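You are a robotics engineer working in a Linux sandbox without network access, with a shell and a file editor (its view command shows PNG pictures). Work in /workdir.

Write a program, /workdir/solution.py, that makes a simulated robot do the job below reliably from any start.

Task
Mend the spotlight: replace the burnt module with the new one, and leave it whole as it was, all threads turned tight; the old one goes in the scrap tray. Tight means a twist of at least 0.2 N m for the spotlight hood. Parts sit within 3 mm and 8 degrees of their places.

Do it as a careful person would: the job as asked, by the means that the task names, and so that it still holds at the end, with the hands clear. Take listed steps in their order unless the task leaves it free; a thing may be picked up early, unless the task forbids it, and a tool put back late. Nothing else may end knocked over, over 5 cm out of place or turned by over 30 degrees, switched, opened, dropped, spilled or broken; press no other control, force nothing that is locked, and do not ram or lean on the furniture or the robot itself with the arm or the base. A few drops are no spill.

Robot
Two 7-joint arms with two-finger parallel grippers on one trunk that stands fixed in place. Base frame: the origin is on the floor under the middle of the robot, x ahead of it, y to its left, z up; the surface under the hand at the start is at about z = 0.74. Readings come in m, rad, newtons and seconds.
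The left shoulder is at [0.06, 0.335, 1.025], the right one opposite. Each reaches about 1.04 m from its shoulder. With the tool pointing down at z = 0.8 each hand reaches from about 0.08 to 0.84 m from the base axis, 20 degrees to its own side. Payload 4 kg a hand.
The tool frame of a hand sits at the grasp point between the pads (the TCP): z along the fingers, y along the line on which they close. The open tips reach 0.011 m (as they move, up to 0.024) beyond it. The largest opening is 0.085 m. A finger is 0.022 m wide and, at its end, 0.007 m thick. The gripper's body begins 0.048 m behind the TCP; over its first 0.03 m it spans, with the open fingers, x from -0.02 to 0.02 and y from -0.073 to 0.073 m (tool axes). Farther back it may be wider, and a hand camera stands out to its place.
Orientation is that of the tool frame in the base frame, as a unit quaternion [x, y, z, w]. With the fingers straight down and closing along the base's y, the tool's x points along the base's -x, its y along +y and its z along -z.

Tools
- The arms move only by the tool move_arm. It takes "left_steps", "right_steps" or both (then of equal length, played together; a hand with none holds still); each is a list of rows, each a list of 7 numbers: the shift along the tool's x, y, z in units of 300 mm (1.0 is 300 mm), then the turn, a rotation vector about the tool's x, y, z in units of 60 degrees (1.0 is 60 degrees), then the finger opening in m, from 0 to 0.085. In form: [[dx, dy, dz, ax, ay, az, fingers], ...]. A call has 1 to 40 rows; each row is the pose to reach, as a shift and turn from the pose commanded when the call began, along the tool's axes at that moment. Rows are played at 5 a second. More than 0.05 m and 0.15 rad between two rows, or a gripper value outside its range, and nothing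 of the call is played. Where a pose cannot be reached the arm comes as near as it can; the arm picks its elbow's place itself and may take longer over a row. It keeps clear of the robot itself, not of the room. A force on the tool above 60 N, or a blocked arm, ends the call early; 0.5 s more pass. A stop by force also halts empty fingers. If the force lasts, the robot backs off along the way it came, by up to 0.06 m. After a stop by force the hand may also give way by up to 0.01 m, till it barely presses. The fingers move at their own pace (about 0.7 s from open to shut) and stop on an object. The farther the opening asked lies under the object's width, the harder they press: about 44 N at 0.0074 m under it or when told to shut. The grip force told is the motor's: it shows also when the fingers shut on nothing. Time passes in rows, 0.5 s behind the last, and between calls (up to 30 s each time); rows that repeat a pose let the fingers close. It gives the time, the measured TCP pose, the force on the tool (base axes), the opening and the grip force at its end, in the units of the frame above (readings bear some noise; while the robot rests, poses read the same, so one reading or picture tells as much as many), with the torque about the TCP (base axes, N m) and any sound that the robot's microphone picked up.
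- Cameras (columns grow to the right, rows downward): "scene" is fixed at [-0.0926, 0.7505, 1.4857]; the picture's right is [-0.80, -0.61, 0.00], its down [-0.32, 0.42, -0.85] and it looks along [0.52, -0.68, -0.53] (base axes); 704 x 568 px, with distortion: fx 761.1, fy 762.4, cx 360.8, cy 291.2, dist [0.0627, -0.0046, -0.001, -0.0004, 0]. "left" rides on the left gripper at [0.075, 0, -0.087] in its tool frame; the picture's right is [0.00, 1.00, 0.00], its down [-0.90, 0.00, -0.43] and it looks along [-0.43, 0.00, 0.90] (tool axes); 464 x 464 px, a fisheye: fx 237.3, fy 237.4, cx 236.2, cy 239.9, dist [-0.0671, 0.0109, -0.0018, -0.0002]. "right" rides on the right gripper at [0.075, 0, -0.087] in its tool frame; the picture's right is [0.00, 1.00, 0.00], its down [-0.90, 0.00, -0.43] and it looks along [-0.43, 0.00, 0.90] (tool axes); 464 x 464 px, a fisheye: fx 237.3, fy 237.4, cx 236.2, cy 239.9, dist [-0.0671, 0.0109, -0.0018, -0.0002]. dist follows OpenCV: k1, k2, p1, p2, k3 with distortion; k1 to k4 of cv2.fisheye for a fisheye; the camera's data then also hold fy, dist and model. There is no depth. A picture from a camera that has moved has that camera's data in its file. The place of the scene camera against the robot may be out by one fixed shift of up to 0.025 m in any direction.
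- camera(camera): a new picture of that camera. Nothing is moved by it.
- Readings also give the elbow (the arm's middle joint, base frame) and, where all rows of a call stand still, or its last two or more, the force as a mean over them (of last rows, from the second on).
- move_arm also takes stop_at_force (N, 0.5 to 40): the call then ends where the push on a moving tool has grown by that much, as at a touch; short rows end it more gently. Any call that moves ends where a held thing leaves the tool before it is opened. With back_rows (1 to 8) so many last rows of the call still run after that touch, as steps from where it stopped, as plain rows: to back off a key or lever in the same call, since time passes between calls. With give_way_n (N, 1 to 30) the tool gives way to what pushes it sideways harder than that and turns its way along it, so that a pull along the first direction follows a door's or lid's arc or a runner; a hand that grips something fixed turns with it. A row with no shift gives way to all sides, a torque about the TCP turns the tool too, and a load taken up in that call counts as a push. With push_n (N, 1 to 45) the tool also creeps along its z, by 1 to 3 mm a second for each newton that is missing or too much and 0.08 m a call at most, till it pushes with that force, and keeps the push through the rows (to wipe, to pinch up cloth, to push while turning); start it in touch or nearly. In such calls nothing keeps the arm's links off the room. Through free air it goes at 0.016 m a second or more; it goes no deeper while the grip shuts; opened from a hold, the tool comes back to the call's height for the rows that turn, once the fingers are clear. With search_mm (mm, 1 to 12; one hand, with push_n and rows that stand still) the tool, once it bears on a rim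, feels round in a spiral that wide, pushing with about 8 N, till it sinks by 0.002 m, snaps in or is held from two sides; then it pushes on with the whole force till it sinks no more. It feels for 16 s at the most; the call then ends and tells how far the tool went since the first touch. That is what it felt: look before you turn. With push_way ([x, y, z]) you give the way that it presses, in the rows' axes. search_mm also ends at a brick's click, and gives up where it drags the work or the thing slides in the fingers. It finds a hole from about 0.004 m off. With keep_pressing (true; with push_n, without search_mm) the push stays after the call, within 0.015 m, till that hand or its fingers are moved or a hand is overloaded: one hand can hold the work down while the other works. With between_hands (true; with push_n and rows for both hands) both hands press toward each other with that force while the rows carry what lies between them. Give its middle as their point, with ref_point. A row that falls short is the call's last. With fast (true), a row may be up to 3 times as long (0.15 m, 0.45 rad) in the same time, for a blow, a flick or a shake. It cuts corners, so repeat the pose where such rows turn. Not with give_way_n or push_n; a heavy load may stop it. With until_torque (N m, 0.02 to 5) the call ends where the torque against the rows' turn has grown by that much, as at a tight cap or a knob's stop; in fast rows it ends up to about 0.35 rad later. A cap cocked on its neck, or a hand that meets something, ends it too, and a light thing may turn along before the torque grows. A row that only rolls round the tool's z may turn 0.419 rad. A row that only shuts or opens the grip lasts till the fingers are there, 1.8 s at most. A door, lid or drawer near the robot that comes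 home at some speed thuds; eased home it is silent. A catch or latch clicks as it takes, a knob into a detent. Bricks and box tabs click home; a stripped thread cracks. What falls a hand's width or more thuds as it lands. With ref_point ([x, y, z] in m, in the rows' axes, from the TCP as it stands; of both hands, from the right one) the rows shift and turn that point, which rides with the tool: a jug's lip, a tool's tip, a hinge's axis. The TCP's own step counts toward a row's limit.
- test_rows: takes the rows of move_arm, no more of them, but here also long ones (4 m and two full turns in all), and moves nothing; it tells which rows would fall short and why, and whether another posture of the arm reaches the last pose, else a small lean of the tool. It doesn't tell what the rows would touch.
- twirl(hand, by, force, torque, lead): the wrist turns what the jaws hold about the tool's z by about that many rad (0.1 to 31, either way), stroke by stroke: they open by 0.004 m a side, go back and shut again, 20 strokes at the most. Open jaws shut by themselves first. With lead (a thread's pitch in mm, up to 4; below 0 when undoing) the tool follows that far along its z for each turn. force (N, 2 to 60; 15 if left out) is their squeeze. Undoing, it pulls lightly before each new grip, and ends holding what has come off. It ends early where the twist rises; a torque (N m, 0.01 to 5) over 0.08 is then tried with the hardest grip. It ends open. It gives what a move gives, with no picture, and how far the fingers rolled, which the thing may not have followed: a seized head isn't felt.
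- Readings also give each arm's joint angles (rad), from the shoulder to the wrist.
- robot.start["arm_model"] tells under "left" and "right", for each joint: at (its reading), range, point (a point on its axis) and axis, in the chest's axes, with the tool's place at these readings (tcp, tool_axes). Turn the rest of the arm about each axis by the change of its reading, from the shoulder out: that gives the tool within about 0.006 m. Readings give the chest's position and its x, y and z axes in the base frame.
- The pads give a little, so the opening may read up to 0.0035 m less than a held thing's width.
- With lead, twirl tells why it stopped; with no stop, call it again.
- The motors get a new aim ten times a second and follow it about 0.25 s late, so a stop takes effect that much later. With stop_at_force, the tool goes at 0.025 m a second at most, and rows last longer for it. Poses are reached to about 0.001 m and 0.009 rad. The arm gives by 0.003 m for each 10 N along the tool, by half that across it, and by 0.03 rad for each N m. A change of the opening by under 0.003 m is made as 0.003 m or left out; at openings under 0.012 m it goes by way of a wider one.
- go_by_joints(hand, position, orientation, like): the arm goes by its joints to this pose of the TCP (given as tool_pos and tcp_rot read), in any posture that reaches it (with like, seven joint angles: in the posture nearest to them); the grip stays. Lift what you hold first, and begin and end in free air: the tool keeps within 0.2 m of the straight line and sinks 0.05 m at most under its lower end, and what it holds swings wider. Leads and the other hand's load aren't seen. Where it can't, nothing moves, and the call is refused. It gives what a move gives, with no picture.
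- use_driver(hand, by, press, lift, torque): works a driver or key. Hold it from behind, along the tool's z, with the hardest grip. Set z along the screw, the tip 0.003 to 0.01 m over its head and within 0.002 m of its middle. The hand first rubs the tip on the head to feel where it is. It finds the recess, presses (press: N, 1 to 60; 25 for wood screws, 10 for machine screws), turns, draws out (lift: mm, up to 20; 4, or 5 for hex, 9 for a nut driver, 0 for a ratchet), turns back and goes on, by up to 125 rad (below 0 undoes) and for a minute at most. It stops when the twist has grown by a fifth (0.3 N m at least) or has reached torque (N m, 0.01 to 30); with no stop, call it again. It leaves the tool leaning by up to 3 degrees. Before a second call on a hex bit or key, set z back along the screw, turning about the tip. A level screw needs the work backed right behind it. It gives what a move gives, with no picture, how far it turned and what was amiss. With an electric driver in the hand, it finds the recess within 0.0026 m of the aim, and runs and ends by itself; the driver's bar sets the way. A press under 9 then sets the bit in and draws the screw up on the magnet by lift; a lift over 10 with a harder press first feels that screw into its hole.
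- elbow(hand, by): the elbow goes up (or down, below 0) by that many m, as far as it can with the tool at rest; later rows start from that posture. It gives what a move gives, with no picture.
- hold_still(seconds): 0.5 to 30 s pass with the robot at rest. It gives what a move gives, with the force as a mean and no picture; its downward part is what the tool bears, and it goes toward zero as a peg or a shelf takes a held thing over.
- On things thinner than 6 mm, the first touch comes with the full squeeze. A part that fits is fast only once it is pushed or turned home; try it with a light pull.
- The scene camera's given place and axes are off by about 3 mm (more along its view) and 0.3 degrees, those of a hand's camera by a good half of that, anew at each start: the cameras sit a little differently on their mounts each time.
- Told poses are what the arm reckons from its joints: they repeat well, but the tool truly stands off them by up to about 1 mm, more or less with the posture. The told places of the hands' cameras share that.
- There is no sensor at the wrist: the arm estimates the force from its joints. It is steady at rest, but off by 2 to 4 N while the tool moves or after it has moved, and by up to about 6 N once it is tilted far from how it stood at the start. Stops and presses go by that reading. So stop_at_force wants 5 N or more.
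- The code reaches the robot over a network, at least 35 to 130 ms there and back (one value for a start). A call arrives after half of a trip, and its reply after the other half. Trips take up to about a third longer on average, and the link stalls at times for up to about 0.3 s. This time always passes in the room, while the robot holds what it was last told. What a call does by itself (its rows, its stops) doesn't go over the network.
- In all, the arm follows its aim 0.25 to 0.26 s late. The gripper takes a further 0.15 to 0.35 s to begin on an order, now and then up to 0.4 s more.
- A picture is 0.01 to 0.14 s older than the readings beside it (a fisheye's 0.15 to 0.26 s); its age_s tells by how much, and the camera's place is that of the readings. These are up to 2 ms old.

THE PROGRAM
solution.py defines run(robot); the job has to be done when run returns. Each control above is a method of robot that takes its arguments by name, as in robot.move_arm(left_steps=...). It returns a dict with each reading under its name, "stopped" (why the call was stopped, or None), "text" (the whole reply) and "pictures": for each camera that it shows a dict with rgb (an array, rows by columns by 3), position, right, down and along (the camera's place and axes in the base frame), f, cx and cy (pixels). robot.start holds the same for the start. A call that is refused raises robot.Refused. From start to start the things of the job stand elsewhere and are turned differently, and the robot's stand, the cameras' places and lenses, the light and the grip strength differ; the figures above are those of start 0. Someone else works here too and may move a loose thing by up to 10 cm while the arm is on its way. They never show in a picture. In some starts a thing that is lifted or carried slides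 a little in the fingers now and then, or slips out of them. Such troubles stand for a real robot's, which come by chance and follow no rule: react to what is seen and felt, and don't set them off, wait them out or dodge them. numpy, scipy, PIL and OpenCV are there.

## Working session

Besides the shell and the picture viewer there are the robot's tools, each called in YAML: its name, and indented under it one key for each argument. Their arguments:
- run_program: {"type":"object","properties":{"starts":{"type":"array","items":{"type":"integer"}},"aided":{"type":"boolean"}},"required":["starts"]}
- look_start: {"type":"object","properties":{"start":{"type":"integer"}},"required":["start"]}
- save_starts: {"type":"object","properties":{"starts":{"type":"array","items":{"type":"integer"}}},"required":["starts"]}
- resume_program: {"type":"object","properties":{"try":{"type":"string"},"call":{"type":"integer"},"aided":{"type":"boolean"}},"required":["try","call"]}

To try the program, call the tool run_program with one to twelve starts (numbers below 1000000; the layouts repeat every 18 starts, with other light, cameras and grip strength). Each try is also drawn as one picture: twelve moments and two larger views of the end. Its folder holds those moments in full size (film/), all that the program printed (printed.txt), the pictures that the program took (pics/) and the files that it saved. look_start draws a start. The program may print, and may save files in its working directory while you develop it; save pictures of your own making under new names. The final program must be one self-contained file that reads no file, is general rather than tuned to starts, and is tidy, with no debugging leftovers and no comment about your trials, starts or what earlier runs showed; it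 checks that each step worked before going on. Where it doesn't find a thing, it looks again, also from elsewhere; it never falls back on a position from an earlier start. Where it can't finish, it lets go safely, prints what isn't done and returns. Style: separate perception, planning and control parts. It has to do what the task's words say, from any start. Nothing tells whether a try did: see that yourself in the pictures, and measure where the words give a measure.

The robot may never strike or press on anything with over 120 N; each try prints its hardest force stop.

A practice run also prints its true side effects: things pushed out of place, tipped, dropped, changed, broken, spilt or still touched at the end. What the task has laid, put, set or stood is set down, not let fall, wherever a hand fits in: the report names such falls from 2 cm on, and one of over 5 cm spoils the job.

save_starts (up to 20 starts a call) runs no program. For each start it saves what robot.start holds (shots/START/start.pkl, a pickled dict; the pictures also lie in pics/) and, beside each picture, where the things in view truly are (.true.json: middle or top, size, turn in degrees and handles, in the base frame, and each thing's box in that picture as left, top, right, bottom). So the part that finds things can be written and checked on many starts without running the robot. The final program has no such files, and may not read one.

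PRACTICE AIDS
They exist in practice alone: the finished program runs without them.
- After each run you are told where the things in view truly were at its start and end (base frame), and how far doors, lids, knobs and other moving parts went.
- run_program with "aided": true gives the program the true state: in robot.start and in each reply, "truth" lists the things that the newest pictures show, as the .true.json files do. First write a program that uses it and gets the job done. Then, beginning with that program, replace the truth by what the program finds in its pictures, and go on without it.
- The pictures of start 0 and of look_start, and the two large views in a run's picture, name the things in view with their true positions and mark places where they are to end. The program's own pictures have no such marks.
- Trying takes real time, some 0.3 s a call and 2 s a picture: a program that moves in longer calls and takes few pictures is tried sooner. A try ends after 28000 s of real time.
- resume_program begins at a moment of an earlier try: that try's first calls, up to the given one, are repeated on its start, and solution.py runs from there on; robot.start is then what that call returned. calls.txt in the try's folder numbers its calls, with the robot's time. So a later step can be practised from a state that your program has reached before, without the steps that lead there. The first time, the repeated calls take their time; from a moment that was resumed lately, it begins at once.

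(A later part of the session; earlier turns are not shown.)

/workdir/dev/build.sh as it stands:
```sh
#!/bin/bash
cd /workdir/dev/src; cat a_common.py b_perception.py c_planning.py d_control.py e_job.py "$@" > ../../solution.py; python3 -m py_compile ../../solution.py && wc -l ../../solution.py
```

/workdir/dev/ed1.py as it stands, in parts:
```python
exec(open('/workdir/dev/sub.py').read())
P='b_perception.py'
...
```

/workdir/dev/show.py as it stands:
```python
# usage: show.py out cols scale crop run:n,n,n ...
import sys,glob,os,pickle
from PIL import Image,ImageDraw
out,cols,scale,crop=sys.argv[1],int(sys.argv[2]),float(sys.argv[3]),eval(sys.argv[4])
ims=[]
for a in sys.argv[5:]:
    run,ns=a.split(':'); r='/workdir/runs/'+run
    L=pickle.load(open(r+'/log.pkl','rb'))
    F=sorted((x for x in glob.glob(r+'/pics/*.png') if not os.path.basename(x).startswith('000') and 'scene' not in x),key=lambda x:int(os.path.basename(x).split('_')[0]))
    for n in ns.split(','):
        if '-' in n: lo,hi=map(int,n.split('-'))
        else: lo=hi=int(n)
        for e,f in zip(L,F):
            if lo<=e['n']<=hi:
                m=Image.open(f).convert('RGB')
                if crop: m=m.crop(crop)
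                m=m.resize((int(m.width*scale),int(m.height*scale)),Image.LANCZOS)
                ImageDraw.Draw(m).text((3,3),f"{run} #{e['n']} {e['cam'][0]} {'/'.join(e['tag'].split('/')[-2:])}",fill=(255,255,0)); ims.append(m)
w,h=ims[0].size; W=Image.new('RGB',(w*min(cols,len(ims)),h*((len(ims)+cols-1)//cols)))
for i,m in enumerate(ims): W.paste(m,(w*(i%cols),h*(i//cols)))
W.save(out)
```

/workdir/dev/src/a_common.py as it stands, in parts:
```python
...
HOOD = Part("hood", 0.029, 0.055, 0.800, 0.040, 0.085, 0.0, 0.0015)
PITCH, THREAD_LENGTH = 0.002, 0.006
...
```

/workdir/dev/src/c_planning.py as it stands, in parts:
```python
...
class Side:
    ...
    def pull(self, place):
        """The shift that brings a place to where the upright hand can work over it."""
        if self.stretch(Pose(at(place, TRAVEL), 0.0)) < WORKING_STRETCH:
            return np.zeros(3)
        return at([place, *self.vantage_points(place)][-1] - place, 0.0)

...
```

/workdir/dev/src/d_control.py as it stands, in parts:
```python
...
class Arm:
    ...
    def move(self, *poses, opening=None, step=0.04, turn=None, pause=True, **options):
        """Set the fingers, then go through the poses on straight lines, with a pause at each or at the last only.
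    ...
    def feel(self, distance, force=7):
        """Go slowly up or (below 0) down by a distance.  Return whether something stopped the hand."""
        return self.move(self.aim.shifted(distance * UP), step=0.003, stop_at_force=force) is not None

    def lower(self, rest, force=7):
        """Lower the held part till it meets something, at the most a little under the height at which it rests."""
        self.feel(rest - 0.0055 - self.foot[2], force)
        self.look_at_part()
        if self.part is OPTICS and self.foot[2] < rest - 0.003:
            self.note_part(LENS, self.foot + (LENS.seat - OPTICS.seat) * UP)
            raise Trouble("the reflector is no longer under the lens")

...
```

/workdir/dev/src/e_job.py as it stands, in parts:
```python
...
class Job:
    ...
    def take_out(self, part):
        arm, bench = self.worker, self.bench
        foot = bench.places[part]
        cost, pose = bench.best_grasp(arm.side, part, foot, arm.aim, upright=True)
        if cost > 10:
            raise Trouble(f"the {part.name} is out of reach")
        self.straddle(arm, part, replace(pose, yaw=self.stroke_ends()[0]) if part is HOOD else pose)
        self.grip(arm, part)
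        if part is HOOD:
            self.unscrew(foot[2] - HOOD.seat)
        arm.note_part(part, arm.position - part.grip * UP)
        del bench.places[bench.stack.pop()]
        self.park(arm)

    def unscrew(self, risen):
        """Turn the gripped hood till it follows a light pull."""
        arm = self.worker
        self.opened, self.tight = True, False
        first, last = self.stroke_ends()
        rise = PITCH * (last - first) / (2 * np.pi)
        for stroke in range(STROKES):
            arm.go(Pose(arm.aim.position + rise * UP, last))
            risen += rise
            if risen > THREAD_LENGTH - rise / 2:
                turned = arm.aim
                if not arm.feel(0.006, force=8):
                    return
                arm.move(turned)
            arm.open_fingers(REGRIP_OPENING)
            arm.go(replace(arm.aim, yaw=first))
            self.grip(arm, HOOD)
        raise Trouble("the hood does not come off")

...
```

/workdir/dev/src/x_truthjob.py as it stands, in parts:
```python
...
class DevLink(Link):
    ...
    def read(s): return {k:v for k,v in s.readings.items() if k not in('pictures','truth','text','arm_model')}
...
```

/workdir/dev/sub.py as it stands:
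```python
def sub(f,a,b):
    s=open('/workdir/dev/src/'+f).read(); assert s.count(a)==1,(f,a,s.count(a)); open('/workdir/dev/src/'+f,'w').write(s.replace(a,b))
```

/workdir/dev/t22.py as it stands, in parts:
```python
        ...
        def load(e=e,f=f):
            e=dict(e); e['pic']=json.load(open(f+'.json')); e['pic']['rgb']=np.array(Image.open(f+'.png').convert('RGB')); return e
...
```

View /workdir/runs/036_start63/film.png

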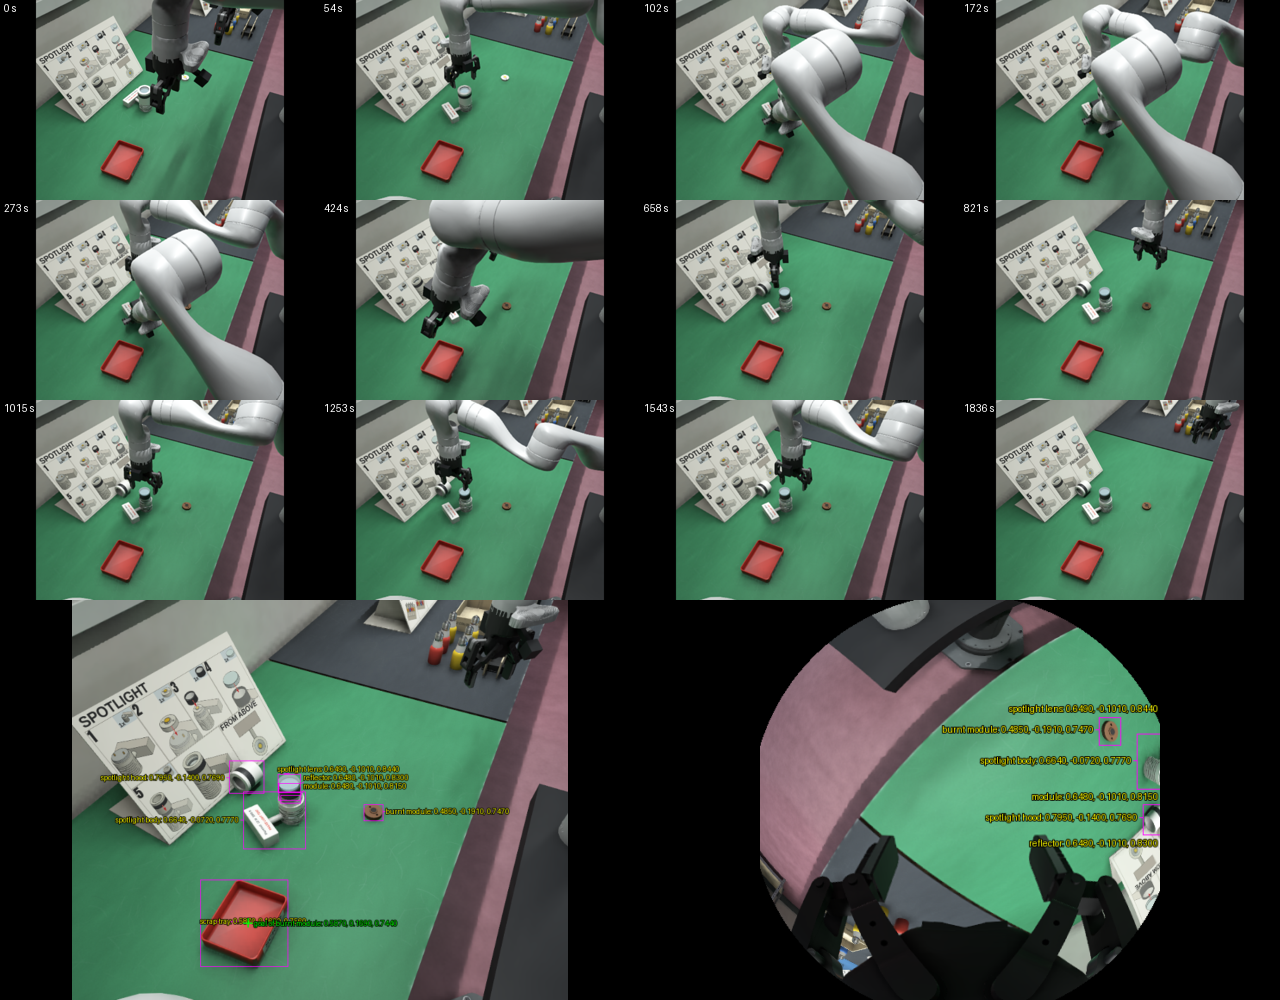

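```bash
cd /workdir && grep -v "stops so far" runs/036_start63/dev.txt | cut -c1-200 | grep -A32 "TROUBLE in put_in" | head -60; cat dev/t22.py; echo; grep -v "stops so far" runs/038_start112/dev.txt | cut -c1-200 | grep -B8 -A12 "blocked" | head -70
```

```text
 380 #186    TROUBLE in put_in the hood slipped in the fingers
 380 #186  let_go
 389 #190    release_lamp
 408 #200   -> inspect lens and reflector True dz 0.4 err [-0.3  0.4  0.4] off axis [1.3 0. ] axis [ 0.6474 -0.1006] hd 60.0 60.0
 408 #200  find_loose_parts
 452 #223     -> examine burnt module [ 0.485 -0.191  0.748] tilt 0 true [0.485, -0.191, 0.747] 0
 465 #229     -> examine [ 0.678 -0.063  0.74 ] None ['hood']
 475 #235     -> examine [ 0.714 -0.078  0.74 ] None ['hood']
 486 #241     -> examine [ 0.6249 -0.0616  0.74  ] None ['hood']
 496 #247     -> examine [ 0.6024 -0.1006  0.74  ] None ['hood']
 506 #253     -> examine [ 0.6249 -0.1395  0.74  ] None ['hood']
 516 #259     -> examine [ 0.6699 -0.1395  0.74  ] None ['hood']
 526 #265     -> examine [ 0.6924 -0.1006  0.74  ] None ['hood']
 526 #265    stand_up ('burnt module', array([ 0.485, -0.191,  0.748]), array([0., 0., 1.]))
 533 #267    TROUBLE in find_loose_parts not found: hood
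 533 #267  let_go
 543 #273   -> inspect lens and reflector True dz 0.2 err [-0.4  0.5  0.2] off axis [1.4 0.1] axis [ 0.6472 -0.1006] hd 60.0 60.0
 543 #273  find_loose_parts
 587 #296     -> examine burnt module [ 0.485 -0.191  0.748] tilt 0 true [0.485, -0.191, 0.747] 0
 600 #302     -> examine [ 0.678 -0.06   0.74 ] None ['hood']
 610 #308     -> examine [ 0.714 -0.078  0.74 ] None ['hood']
 621 #314     -> examine [ 0.6247 -0.0616  0.74  ] None ['hood']
 631 #320     -> examine [ 0.6022 -0.1006  0.74  ] None ['hood']
 641 #326     -> examine [ 0.6247 -0.1395  0.74  ] None ['hood']
 652 #332     -> examine [ 0.6697 -0.1395  0.74  ] None ['hood']
 662 #338     -> examine [ 0.6922 -0.1006  0.74  ] None ['hood']
 662 #338    stand_up ('burnt module', array([ 0.485, -0.191,  0.748]), array([0., 0., 1.]))
 671 #340    TROUBLE in find_loose_parts not found: hood
 671 #340  let_go
 680 #346   -> inspect lens and reflector True dz 0.2 err [-0.2  0.3  0.2] off axis [1.4 0. ] axis [ 0.6474 -0.1007] hd 60.0 60.0
 680 #346  find_loose_parts
 724 #369     -> examine burnt module [ 0.485  -0.191   0.7485] tilt 0 true [0.485, -0.191, 0.747] 0
 736 #375     -> examine [ 0.678 -0.063  0.74 ] None ['hood']
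import sys
SRC='dev/src/'
exec(open('/workdir/dev/t13.py').read().split("ORDER=")[0].replace("SRC=sys.argv[1]",""))
def entries(r):
    if not os.path.exists(r+'/log.pkl'): return
    L=pickle.load(open(r+'/log.pkl','rb'))
    F=sorted((x[:-4] for x in glob.glob(r+'/pics/*.png') if not os.path.basename(x).startswith('000') and 'scene' not in x),key=lambda x:int(os.path.basename(x).split('_')[0]))
    if len(F)<len(L): return
    for e,f in zip(L,F):
        def load(e=e,f=f):
            e=dict(e); e['pic']=json.load(open(f+'.json')); e['pic']['rgb']=np.array(Image.open(f+'.png').convert('RGB')); return e
        yield e,load
def work(run):
    out=[]
    for e,load in entries(run):
        T=e['known']
        if 'spotlight body' not in T or truetop(T) is not HOOD or not ('sight' in e['tag'] or 'park' in e['tag'] or 'carry_to' in e['tag'] or 'lean_over' in e['tag'] or 'hold_lamp' in e['tag']) or 'look_at_part' in e['tag']: continue
        ax=tlamp(T).axis; x=load()
        for L in (LIGHTS[0],LIGHTS[2],LIGHTS[6]):
            v=relight(x,*L)
            f0,s0=spot([v],SHUT_LOOKS,at(ax,HOOD.seat),0.012)
            f,s=spot([v],LAMP_LOOKS,at(ax,HOOD.seat),0.13)
            if s>0.55 or s0>0.55:
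                g=fit_rims([v],HOOD,f,0.006,0.008); rs=rim_strength(v,HOOD,g[None],0.001)[0]
                out.append((run.split('/')[-1],e['n'],L[0],round(s0,2),round(s,2),round(apart(f,ax),3),round(float(rs),2)))
    return out
from multiprocessing import Pool
if __name__=='__main__':
  R=sum(Pool(2).map(work,sorted(glob.glob('/workdir/dev/keep/*'))),[])
  good=[r for r in R if r[5]<0.015]; bad=[r for r in R if r[5]>=0.015]
  print(len(good),np.percentile([r[6] for r in good],[0,5,25,50]),np.percentile([r[4] for r in good],[0,5,25,50])); print(*bad,sep='\n')

  25 #12      -> inspect hood True dz 0.0 err [ 0.3 -0.3  0. ] off axis [0. 0.] axis [ 0.6783 -0.1203] hd 12.0 12.0
  25 #12     turn_lamp 0.9032078879070655
  50 #24        -> inspect hood True dz 0.8 err [ 0.2 -0.3  0.8] off axis [0. 0.] axis [ 0.6782 -0.1203] hd 52.0 52.0
  50 #24     hold_lamp
  73 #35    -> inspect hood True dz 0.8 err [-0.2  0.1  0.8] off axis [0. 0.] axis [ 0.6788 -0.1199] hd 52.0 52.0
  73 #35   take_out hood
  86 #39     unscrew 0.0008000000000000229
 176 #76     carry right [ 0.605 -0.19   0.78 ] y-275 l0
 179 #77       STOP stopped in row 7 (right hand): the arm was blocked; the commanded pose is now the measured one
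 179 #77       TROUBLE in carry the right arm was stopped in row 7 (right hand): the arm was blocked; the commanded pose is now the measured one
 179 #77     TROUBLE in take_out the right arm was stopped in row 7 (right hand): the arm was blocked; the commanded pose is now the measured one
 179 #77   let_go
 224 #84     release_lamp
 244 #95    -> inspect hood False dz 6.6 err [-0.2  0.3  0.6] off axis [0.4 0.3] axis [ 0.6724 -0.127 ] hd 51.8 52.0
 244 #95   find_loose_parts
 288 #118     -> examine new module [ 0.451  -0.1045  0.75  ] tilt 0 true [0.45, -0.104, 0.747] 0
 288 #118    stand_up ('new module', array([ 0.451 , -0.1045,  0.75  ]), array([0., 0., 1.]))
 297 #121  make_ready
 307 #127     -> inspect hood False dz 6.8 err [-0.3  0.4  0.8] off axis [ 0.7 -0.2] axis [ 0.672  -0.1264] hd 51.5 52.0
 307 #127    hold_lamp
 329 #138   -> inspect hood False dz 6.6 err [-0.1 -0.5  0.6] off axis [-2.9 -2.1] axis [ 0.6758 -0.1244] hd 51.8 52.0
 329 #138  take_out hood
 342 #142    unscrew 0.006599999999999939
```

```bash
cd /workdir && cat > dev/t42.py <<'E'
import pickle,sys
import numpy as np
from scipy.spatial.transform import Rotation as R
np.set_printoptions(suppress=True,precision=4,linewidth=220)
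r,side,lo,hi=sys.argv[1],sys.argv[2],int(sys.argv[3]),int(sys.argv[4])
o='left' if side=='right' else 'right'
for c in pickle.load(open(r+'/calls.pkl','rb')):
    if lo<=c['n']<=hi:
        d=c['read']; T=c['truth']; z=R.from_quat(d[side+'_tcp_rot']).as_matrix()[:,2]
        f=lambda n:(T[n]['centre'],T[n]['tilt'],T[n]['yaw']) if n in T else None
        print(c['n'],'/'.join(c['tag'].split('/')[2:4]),d[side+'_tool_pos'],np.round(np.degrees(z[:2]),1),'F',d[side+'_wrist_force'],d[o+'_wrist_force'],'w',d[side+'_gripper_width'],f('spotlight hood'),f('spotlight body'), [round(x,2) for x in d[side+'_joint angles']] if len(sys.argv)>5 else '')
E
python3 dev/t42.py runs/038_start112 right 65 85; python3 dev/t42.py runs/036_start29 left 84 98
```

```text
65 unscrew/open_fingers [0.6792, -0.1201, 0.8454] [-0.   0.1] F [-2.1, 1.4, 0.4] [0.6, 0.7, -1.0] w 0.068 ([0.679, -0.12, 0.832], 0, 81.0) ([0.7, -0.093, 0.778], 0, -38.0) 
66 unscrew/go [0.6786, -0.1198, 0.8455] [ 0.1 -0.1] F [-1.3, -0.9, 1.7] [2.6, -0.5, 0.1] w 0.068 ([0.679, -0.12, 0.832], 0, 81.0) ([0.7, -0.093, 0.778], 0, -38.0) 
67 unscrew/grip [0.679, -0.1198, 0.8458] [ 0.2 -0.1] F [-1.7, -1.1, 1.6] [1.4, 0.4, -1.3] w 0.0572 ([0.679, -0.12, 0.832], 0, 81.0) ([0.7, -0.093, 0.778], 0, -38.0) 
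68 unscrew/go [0.6789, -0.1201, 0.8465] [0.2 0.2] F [-1.6, -1.4, -2.6] [0.0, 1.8, -1.9] w 0.0572 ([0.679, -0.12, 0.833], 0, -159.0) ([0.7, -0.093, 0.778], 0, -38.0) 
69 unscrew/feel [0.6791, -0.1199, 0.8479] [-0.1 -0.1] F [-0.5, -1.5, -4.4] [1.6, 0.2, -1.8] w 0.0572 ([0.679, -0.12, 0.834], 1, -159.0) ([0.7, -0.093, 0.778], 1, -38.0) 
70 unscrew/move [0.6792, -0.12, 0.8474] [-0.2 -0.1] F [-0.8, -0.8, -3.3] [0.8, 0.3, -2.8] w 0.0572 ([0.68, -0.12, 0.834], 0, -160.0) ([0.7, -0.093, 0.778], 0, -38.0) 
71 unscrew/open_fingers [0.6794, -0.12, 0.8474] [-0.2 -0.1] F [-0.1, -0.6, -0.6] [1.4, 1.8, -4.1] w 0.0688 ([0.679, -0.121, 0.833], 0, -160.0) ([0.7, -0.094, 0.778], 0, -38.0) 
72 unscrew/go [0.679, -0.1198, 0.8474] [ 0.1 -0.2] F [-0.9, -0.3, 0.2] [0.2, 1.5, -4.8] w 0.0688 ([0.68, -0.12, 0.833], 0, -160.0) ([0.7, -0.094, 0.778], 0, -38.0) 
73 unscrew/grip [0.679, -0.1199, 0.8474] [ 0.1 -0.2] F [0.5, 0.2, -1.4] [-1.0, 0.5, -4.3] w 0.058 ([0.679, -0.121, 0.833], 0, -160.0) ([0.7, -0.094, 0.778], 0, -38.0) 
74 unscrew/go [0.6787, -0.1205, 0.8479] [-0.3 -0.1] F [-0.2, -2.0, 0.2] [1.6, 2.3, -5.6] w 0.058 ([0.68, -0.12, 0.834], 0, -40.0) ([0.7, -0.093, 0.778], 0, -38.0) 
75 unscrew/feel [0.679, -0.1202, 0.8514] [-0.2 -0.5] F [-1.9, -0.8, -4.3] [1.3, 2.5, -0.2] w 0.058 ([0.68, -0.12, 0.837], 0, -40.0) ([0.7, -0.094, 0.781], 0, -38.0) 
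76 park [0.679, -0.1202, 0.8514] [-0.2 -0.5] F [-1.9, -0.8, -4.3] [1.3, 2.5, -0.2] w 0.058 ([0.68, -0.12, 0.837], 1, -40.0) ([0.7, -0.094, 0.781], 1, -38.0) 
77 park/carry [0.6723, -0.1246, 0.8664] [-2.9 -3.7] F [-1.6, -0.1, -8.2] [1.8, -0.2, 0.7] w 0.058 ([0.673, -0.125, 0.85], 3, -41.0) ([0.694, -0.102, 0.792], 3, -40.0) 
78  [0.6723, -0.1246, 0.8664] [-2.9 -3.7] F [-1.6, -0.1, -8.2] [1.8, -0.2, 0.7] w 0.058 ([0.674, -0.124, 0.851], 3, -41.0) ([0.694, -0.101, 0.794], 3, -40.0) 
79 move/play [0.6725, -0.1241, 0.8659] [-3.5 -2.7] F [2.0, -1.0, -7.3] [-1.7, 1.6, 1.6] w 0.058 ([0.673, -0.124, 0.848], 2, -41.0) ([0.693, -0.1, 0.791], 2, -40.0) 
80 open_fingers/set_fingers [0.6727, -0.1236, 0.8649] [-4.6 -0.3] F [-0.5, -0.5, -0.7] [1.0, 2.0, -6.4] w 0.0732 ([0.676, -0.128, 0.84], 2, -40.0) ([0.695, -0.101, 0.784], 2, -39.0) 
81 go/move [0.673, -0.1256, 0.9035] [-4.4 -0.2] F [-1.9, -1.0, -1.3] [1.1, 0.0, -6.2] w 0.0732 ([0.675, -0.128, 0.843], 2, -40.0) ([0.695, -0.101, 0.786], 2, -39.0) 
82 travel/go [0.3514, -0.4626, 0.9723] [-0.8  2.3] F [-0.8, -0.6, -0.8] [0.6, 0.6, -6.2] w 0.0852 ([0.676, -0.127, 0.843], 2, -40.0) ([0.695, -0.101, 0.787], 2, -39.0) 
83 travel/go [0.3506, -0.4604, 0.9799] [-0.1 -0.2] F [-1.9, -0.8, -1.2] [0.6, 0.6, -6.3] w 0.0852 ([0.676, -0.127, 0.843], 2, -40.0) ([0.695, -0.101, 0.786], 2, -39.0) 
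84 take_posture [0.3503, -0.4602, 0.9804] [0. 0.] F [-0.4, 0.1, -1.0] [1.3, -0.1, -5.8] w 0.0852 ([0.676, -0.127, 0.843], 2, -40.0) ([0.695, -0.101, 0.787], 2, -39.0) 
85 open_fingers/set_fingers [0.3501, -0.4599, 0.9803] [0. 0.] F [-1.4, 0.4, -0.9] [0.7, 0.1, 0.7] w 0.0852 ([0.673, -0.127, 0.833], 0, -40.0) ([0.693, -0.1, 0.777], 0, -38.0) 
84 unscrew/feel [0.7125, 0.1023, 0.847] [-0.2 -0.2] F [-1.2, -1.6, -3.6] [3.0, 2.3, 3.4] w 0.0577 ([0.712, 0.102, 0.833], 0, 95.0) ([0.732, 0.075, 0.778], 0, -144.0) 
85 unscrew/move [0.7127, 0.1025, 0.8467] [-0.2 -0.2] F [-2.2, -0.4, -0.2] [3.1, 0.9, 0.8] w 0.0577 ([0.712, 0.102, 0.833], 0, 95.0) ([0.732, 0.075, 0.778], 0, -144.0) 
86 unscrew/open_fingers [0.7123, 0.1025, 0.8474] [-0.2 -0. ] F [-1.5, 0.2, 0.8] [3.3, 0.7, -0.9] w 0.068 ([0.712, 0.102, 0.833], 0, 95.0) ([0.732, 0.075, 0.778], 0, -144.0) 
87 unscrew/go [0.7115, 0.1016, 0.8481] [-0.1  0.1] F [1.0, 0.3, 1.6] [2.7, 1.5, -0.4] w 0.068 ([0.712, 0.102, 0.833], 0, 95.0) ([0.732, 0.075, 0.778], 0, -144.0) 
88 unscrew/grip [0.712, 0.1026, 0.8487] [0.1 0.2] F [1.3, -0.1, 2.2] [2.3, -0.2, 1.4] w 0.0571 ([0.712, 0.102, 0.833], 0, 95.0) ([0.731, 0.075, 0.778], 0, -144.0) 
89 unscrew/go [0.7122, 0.1023, 0.8495] [-0.3 -0.2] F [0.5, 0.8, 1.8] [0.7, -0.3, 0.9] w 0.0568 ([0.712, 0.102, 0.833], 0, -145.0) ([0.731, 0.074, 0.778], 0, -144.0) 
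90 unscrew/feel [0.7122, 0.1019, 0.8518] [-0.3 -0. ] F [1.4, 1.1, -5.2] [0.9, 0.3, 1.6] w 0.0568 ([0.712, 0.102, 0.836], 0, -145.0) ([0.731, 0.075, 0.78], 0, -144.0) 
91 park [0.7122, 0.1019, 0.8518] [-0.3 -0. ] F [1.4, 1.1, -5.2] [0.9, 0.3, 1.6] w 0.0568 ([0.712, 0.102, 0.836], 0, -145.0) ([0.731, 0.075, 0.78], 0, -144.0) 
92 park/carry [0.7075, 0.1032, 0.8597] [-2.4  0.6] F [-0.6, 0.3, -5.9] [4.0, 2.0, 1.3] w 0.0568 ([0.706, 0.103, 0.843], 3, -145.0) ([0.725, 0.079, 0.785], 3, -143.0) 
93  [0.7075, 0.1032, 0.8597] [-2.4  0.6] F [-0.6, 0.3, -5.9] [4.0, 2.0, 1.3] w 0.0568 ([0.707, 0.103, 0.844], 3, -145.0) ([0.725, 0.079, 0.786], 3, -143.0) 
94 carry/go [0.7038, 0.1052, 0.8744] [-1.9  1.4] F [2.7, 1.1, -6.7] [3.5, 0.1, 2.8] w 0.0568 ([0.703, 0.105, 0.858], 5, -145.0) ([0.722, 0.084, 0.8], 5, -142.0) 
95 move/play [0.7031, 0.1052, 0.8683] [-0.4  0.1] F [1.0, 1.0, -6.2] [1.8, -0.1, 1.9] w 0.0568 ([0.703, 0.105, 0.852], 4, -145.0) ([0.723, 0.082, 0.794], 4, -142.0) 
96 open_fingers/set_fingers [0.7039, 0.1058, 0.8679] [ 1.9 -1.7] F [1.6, 0.5, 0.6] [3.3, 1.1, -3.2] w 0.0725 ([0.702, 0.106, 0.847], 3, -145.0) ([0.723, 0.082, 0.79], 3, -142.0) 
97 go/move [0.7023, 0.1065, 0.9044] [ 1.8 -1.6] F [0.9, 1.6, -0.5] [3.2, 1.1, -3.5] w 0.0725 ([0.702, 0.106, 0.848], 3, -145.0) ([0.723, 0.082, 0.791], 3, -142.0) 
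98 travel/go [0.5599, 0.248, 0.9256] [ 2.1 -1.6] F [1.3, -1.9, 1.2] [2.7, 0.7, -2.8] w 0.0851 ([0.702, 0.106, 0.848], 3, -145.0) ([0.723, 0.082, 0.791], 3, -142.0) 
```

```bash
cd /workdir && cat > dev/t43.py <<'E'
import pickle,sys,glob,os
import numpy as np
for r in sorted(glob.glob('runs/03[0-8]*')+glob.glob('runs/02[1-9]*')):
    if not os.path.exists(r+'/calls.pkl'): continue
    C=pickle.load(open(r+'/calls.pkl','rb')); out=[]; turned=0; last=None
    for i,c in enumerate(C):
        T=c['truth']
        if 'unscrew' not in c['tag']: turned=0; last=None
        if 'spotlight hood' in T and 'spotlight body' in T:
            rel=T['spotlight hood']['yaw']-T['spotlight body']['yaw']
            if last is not None: turned+=(rel-last+180)%360-180
            last=rel
        if 'unscrew/feel' in c['tag'] and 'spotlight body' in T:
            s='left' if c['read']['left_tool_pos'][2]>c['read']['right_tool_pos'][2] else 'right'
            a,b=C[i-1]['read'],c['read']
            out.append('%d°(%d) %s dz%.1f F%.1f b%.0f'%(turned,(rel+180)%360-180,'STOP' if c['stopped'] else 'pass',1000*(b[s+'_tool_pos'][2]-a[s+'_tool_pos'][2]),b[s+'_wrist_force'][2],1000*T['spotlight body']['centre'][2]-778))
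    print(r[5:],' | '.join(out))
E
python3 dev/t43.py; python3 dev/show.py /tmp/a.png 4 1.5 "(110,90,360,340)" 038_start112:76 036_start29:91 038_start110:60-90 038_start113:70-105 | head -1
```

```text
021_start18 1079°(-1) STOP dz0.6 F-2.3 b0 | 1199°(119) pass dz6.5 F-0.5 b0
021_start20 1079°(-1) STOP dz0.5 F-6.0 b0 | 1199°(119) pass dz6.4 F-1.8 b0
021_start22 1081°(1) pass dz6.0 F0.5 b0
021_start24 1078°(-2) STOP dz1.0 F-4.0 b0 | 1198°(118) pass dz5.9 F0.5 b0
021_start27 1080°(0) pass dz5.6 F-1.1 b-1
021_start29 1080°(0) pass dz6.1 F-0.7 b0
021_start30 959°(-121) STOP dz0.8 F-3.2 b0 | 1079°(-1) pass dz2.6 F-7.9 b2
021_start33 1082°(2) pass dz5.6 F-0.8 b-1
021_start34 1201°(121) pass dz6.4 F-1.1 b-1
021_start35 1078°(-2) STOP dz0.2 F0.0 b0 | 1198°(118) pass dz6.1 F0.9 b0
023_start13 1078°(-2) STOP dz0.1 F-3.5 b0 | 1198°(118) pass dz5.7 F0.2 b0
023_start19 1081°(1) pass dz6.2 F-2.0 b0
023_start21 1076°(-4) STOP dz1.1 F-4.1 b0 | 1196°(116) pass dz6.5 F-2.4 b0
023_start23 1081°(1) pass dz5.0 F-0.6 b0
023_start25 1079°(-1) STOP dz0.3 F-3.4 b0 | 1199°(119) pass dz5.1 F-3.0 b0
023_start28 1080°(0) pass dz4.5 F-0.7 b0
023_start32 960°(-120) STOP dz0.0 F-3.5 b0 | 1080°(0) pass dz5.3 F-3.4 b-1
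023_start8 1080°(0) pass dz4.9 F-2.6 b0
027_start40 1078°(-2) STOP dz0.5 F-1.8 b0 | 1199°(119) pass dz6.0 F-0.8 b0
027_start47 1080°(0) pass dz5.7 F-0.1 b0
027_start50 958°(-122) STOP dz0.1 F-3.4 b0 | 1078°(-2) STOP dz1.4 F-3.6 b1 | 1198°(118) pass dz6.4 F-1.2 b0
027_start64 1079°(-1) STOP dz0.2 F-2.9 b0 | 1200°(120) pass dz5.7 F-1.1 b0
027_start70 1080°(0) STOP dz0.1 F-3.5 b0 | 1200°(120) pass dz5.7 F-1.9 b-1
027_start92 
028_start42 1079°(-1) STOP dz1.3 F-3.7 b0 | 1199°(119) pass dz6.0 F-2.1 b0
028_start47 1081°(1) pass dz5.1 F0.6 b0
028_start51 1080°(0) STOP dz0.3 F-6.1 b0 | 1199°(119) pass dz6.7 F-2.3 b-1
028_start63 1078°(-2) STOP dz0.0 F-1.0 b0 | 1198°(118) pass dz6.2 F-0.5 b0
028_start92 1082°(2) pass dz5.8 F-0.9 b0
029_start47 961°(-119) STOP dz0.1 F-3.2 b0 | 1081°(1) pass dz5.8 F1.1 b0
029_start92 1080°(0) pass dz6.2 F-2.5 b-1
030_start47 1080°(0) STOP dz0.0 F-2.1 b0 | 1198°(118) pass dz6.1 F-0.8 b0
030_start92 1081°(1) pass dz4.8 F0.2 b0
031_start63 1079°(-1) STOP dz1.0 F-3.9 b0 | 1199°(119) pass dz6.1 F-1.6 b0
031_start92 1081°(1) pass dz5.8 F-1.4 b0
032_start73 1079°(-1) STOP dz0.4 F-4.7 b0 | 1199°(119) pass dz6.3 F-0.8 b0
032_start76 959°(-120) STOP dz1.4 F-4.3 b1 | 1079°(0) STOP dz2.8 F-0.4 b2 | 1199°(120) pass dz5.6 F0.3 b1
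032_start79 1080°(0) STOP dz0.5 F-3.5 b0 | 1200°(120) pass dz5.8 F-3.2 b0
032_start82 1200°(120) pass dz6.3 F-0.6 b-1
032_start85 959°(-121) STOP dz0.1 F-5.2 b0 | 1080°(0) STOP dz2.3 F-6.5 b2 | 1199°(119) pass dz6.2 F-2.4 b1
032_start88 1079°(-1) STOP dz0.1 F-2.8 b0 | 1199°(119) pass dz5.8 F-0.3 b0
036_start10 1079°(-1) STOP dz1.2 F-6.5 b1 | 1199°(119) pass dz6.5 F-2.8 b0
036_start17 1081°(1) pass dz5.6 F-1.7 b-1
036_start28 1080°(0) pass dz5.7 F-0.9 b0
036_start29 959°(-121) STOP dz0.4 F-3.6 b0 | 1079°(-1) pass dz2.3 F-5.2 b2 | 120°(117) pass dz5.6 F-0.8 b0
036_start63 1078°(-2) STOP dz0.5 F-4.9 b0 | 1197°(117) pass dz7.0 F-2.4 b-1
036_start79 1079°(-1) STOP dz-0.1 F-3.9 b0 | 1199°(119) pass dz6.4 F0.6 b-1
038_start101 1082°(2) pass dz5.7 F-2.7 b0
038_start110 1080°(0) STOP dz0.6 F-3.5 b0 | 1200°(120) pass dz6.2 F-2.3 b0
038_start111 1079°(-1) STOP dz0.0 F-1.4 b0 | 1199°(119) pass dz6.3 F-3.9 b0
038_start112 959°(-121) STOP dz1.4 F-4.4 b0 | 1078°(-2) pass dz3.5 F-4.3 b3 | 120°(118) pass dz5.9 F-1.6 b0
038_start113 1077°(-3) STOP dz1.2 F-2.6 b0 | 1197°(117) pass dz5.3 F-1.4 b0
038_start114 958°(-122) STOP dz1.2 F-6.0 b0 | 1078°(-2) STOP dz2.2 F-3.8 b2 | 1199°(119) pass dz5.5 F-0.9 b0
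038_start115 1080°(0) pass dz6.6 F-1.6 b0
038_start116 1080°(0) pass dz5.6 F-1.9 b0
038_start117 1080°(0) pass dz5.8 F-0.6 b0
038_start119 960°(-120) STOP dz0.8 F-5.7 b0 | 1080°(0) pass dz5.7 F-1.9 b0
```

View /tmp/a.png

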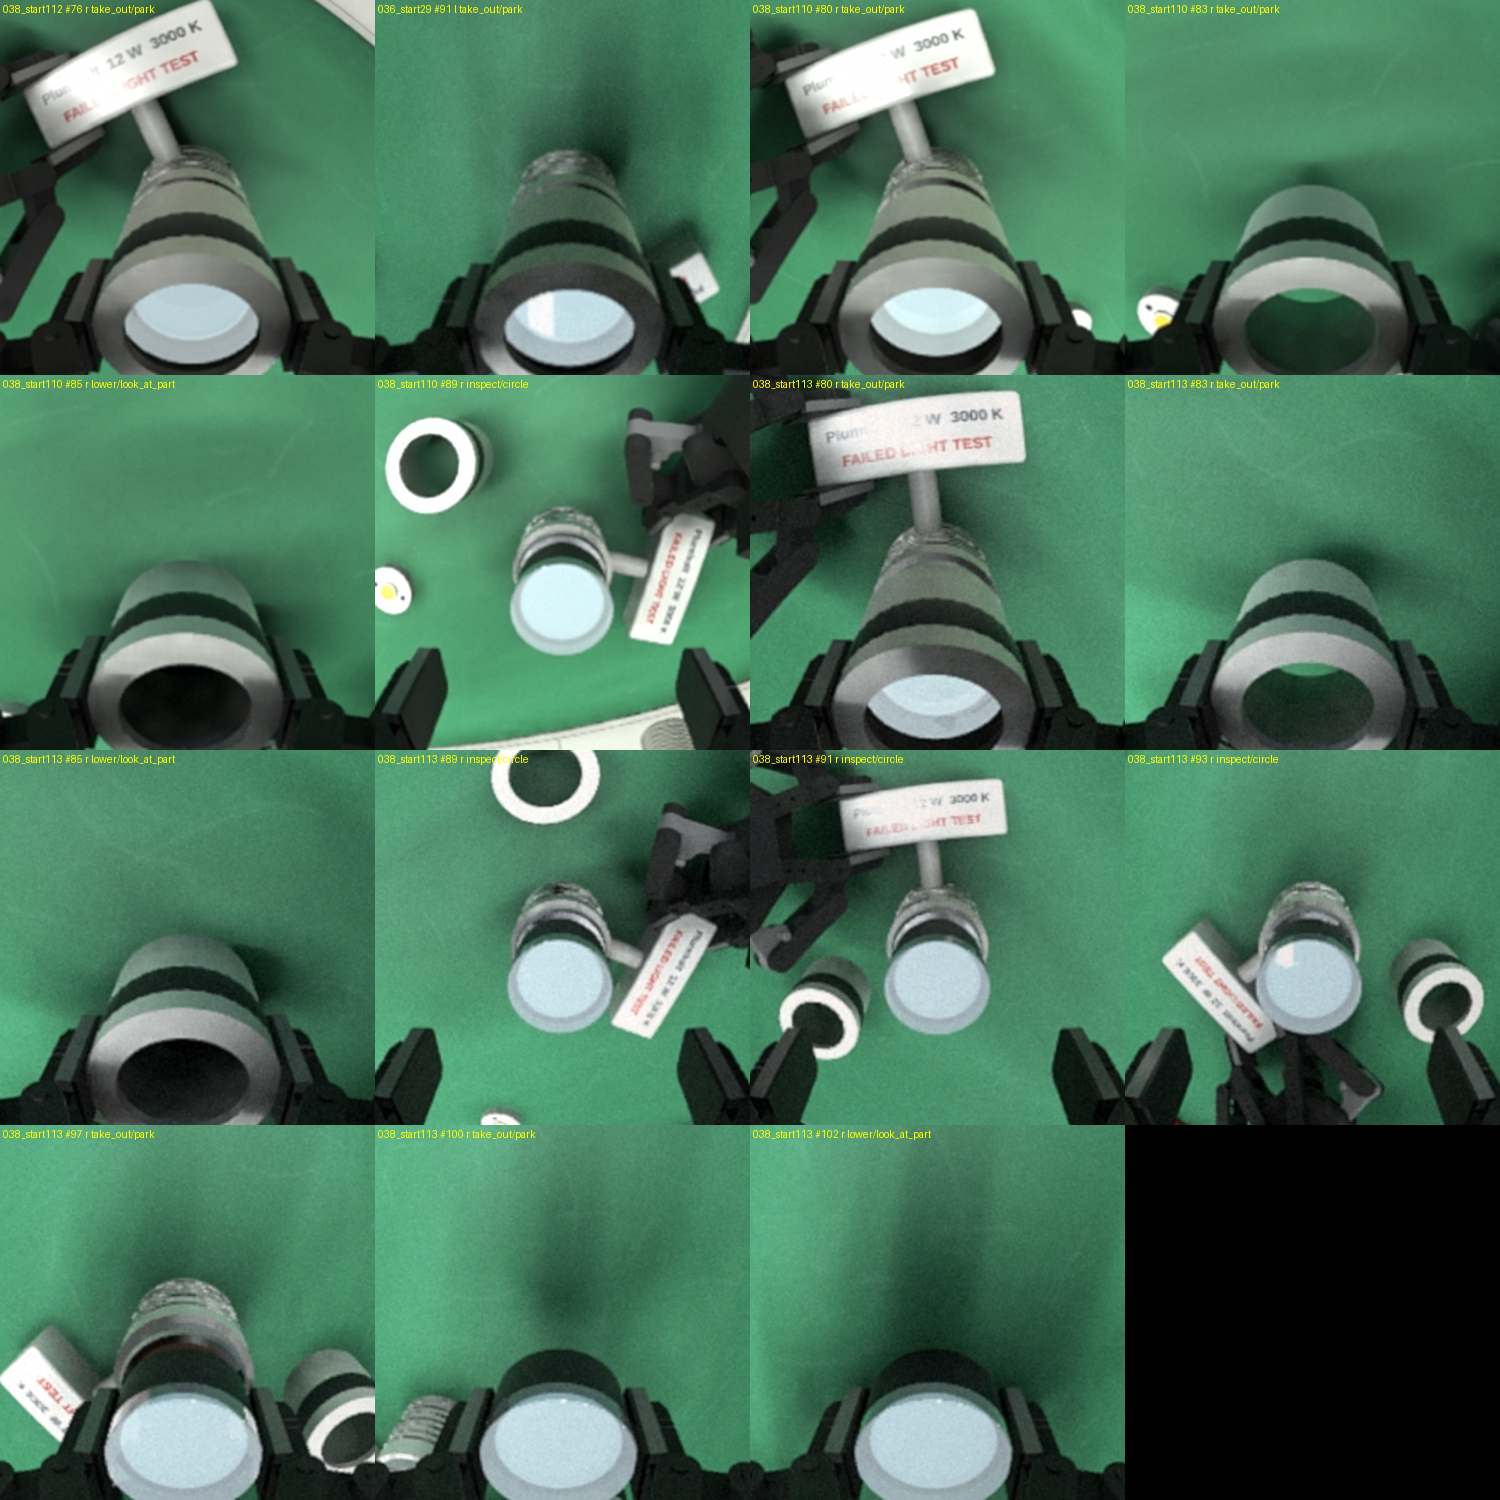

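```bash
cd /workdir && cat dev/sub.py && sed -n 1,45p dev/t13.py | cut -c1-220 && cat > /tmp/p.py <<'E'
exec(open('/workdir/dev/sub.py').read())
sub('e_job.py','''            if risen > THREAD_LENGTH - rise / 2:
                turned = arm.aim
                if not arm.feel(0.006, force=8):
                    return
                arm.move(turned)
''','''            if risen > THREAD_LENGTH + rise / 2 and arm.pull():
                return
''')
sub('e_job.py','''self.unscrew(foot[2] - HOOD.seat)''','''self.unscrew(max(0.0, foot[2] - HOOD.seat - HOOD.play))''')
sub('e_job.py','''"""Turn the gripped hood till it follows a light pull."""''','''"""Turn the gripped hood past the end of its thread, and on till it follows a light pull."""''')
sub('d_control.py','''    def lower(self, rest''','''    def pull(self):
        """Pull lightly upwards.  Return whether what is gripped came along freely.  If not, the hand goes back."""
        start, height = self.aim, self.position[2]
        free = not self.feel(0.006, force=8) and self.position[2] > height + 0.004
        if not free:
            self.move(start)
        return free

    def lower(self, rest''')
E
python3 /tmp/p.py; python3 dev/show.py /tmp/a.png 3 1.15 None 036_start63:200-217
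```

```text
def sub(f,a,b):
    s=open('/workdir/dev/src/'+f).read(); assert s.count(a)==1,(f,a,s.count(a)); open('/workdir/dev/src/'+f,'w').write(s.replace(a,b))
import sys
SRC=sys.argv[1]
exec(open('/workdir/dev/t9.py').read().split("if __name__")[0].replace("open('/workdir/dev/ev.py').read()","open('/workdir/dev/ev.py').read().replace('dev/src/',SRC)"))
cv2.setNumThreads(1)
def relight(e,lv,t):
    rgb=e['pic']['rgb']
    if lv is None: return V(e)
    im=cv2.GaussianBlur(rgb.astype(np.float32),(0,0),0.8)+6; hue=np.log(im[...,[0,2]]/im[...,[1]])
    g=(hue[...,0]<-0.3)&(hue[...,1]<-0.08)&(im[...,1]>50); th=np.median(hue[g],axis=0); l0=np.median(im[...,1][g])
    d=(t-(th[1]-th[0]))/2; gain=lv/l0*np.exp([-d,0,d])
    p=dict(e['pic']); p['rgb']=np.clip(rgb*gain,0,255).round().astype(np.uint8)
    return View(p,frame(e),e['off'])
LIGHTS=[(None,None),(120,0.25),(120,0.53),(150,0.25),(150,0.53),(185,0.25),(185,0.39),(185,0.53)]
def truetop(T):
    ax=tlamp(T).axis
    for p in(HOOD,OPTICS,REFLECTOR,OLD,NEW):
        if p is OPTICS and 'spotlight lens' not in T or NAME[p] not in T: continue
        f=tfoot(T,p)
        if apart(f,ax)<0.004 and abs(f[2]-p.seat)<0.004: return p
    return BODY
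ORDER=(HOOD,OPTICS,REFLECTOR,OLD,NEW,BODY)
def work(run):
    out=[];seen=set()
    for r,e,load in triples(run):
        T=e['known']
        if 'spotlight body' not in T: continue
        p=truetop(T); ax=tlamp(T).axis
        if p in seen or apart(ax,tcp(e))>0.01: continue
        seen.add(p); es=load()
        for L in LIGHTS:
            vs=[relight(x,*L) for x in es]
            sc={q:spot(vs,SHUT_LOOKS if q is HOOD else LOOKS[q],at(ax,q.seat),0.012)[1] for q in ORDER[:ORDER.index(p)+1]}
            one=min(spot([v],SHUT_LOOKS if p is HOOD else LOOKS[p],at(ax,p.seat),0.004)[1] for v in vs)
            out.append((r,p.name,L,sc[p],max([v for q,v in sc.items() if q is not p] or [0]),one))
    return out
from multiprocessing import Pool
runs=sorted(glob.glob('/workdir/runs/021_*'))+['/workdir/runs/023_start%d'%s for s in(8,13,19,23,25,28,32)]+['/workdir/runs/020_start10']
R=sum(Pool(os.cpu_count()).map(work,runs),[])
for p in ORDER:
    if not any(x[1]==p.name for x in R): continue
    print('%-12s'%p.name[:12],' | '.join('%.2f %.2f %.2f'%(min(x[3] for x in R if x[1]==p.name and x[2]==L),min(x[5] for x in R if x[1]==p.name and x[2]==L),max(x[4] for x in R if x[1]==p.name and x[2]==L)) for L in LIGH
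pickle.dump(R,open('/workdir/dev/t13.pkl','wb'))
```

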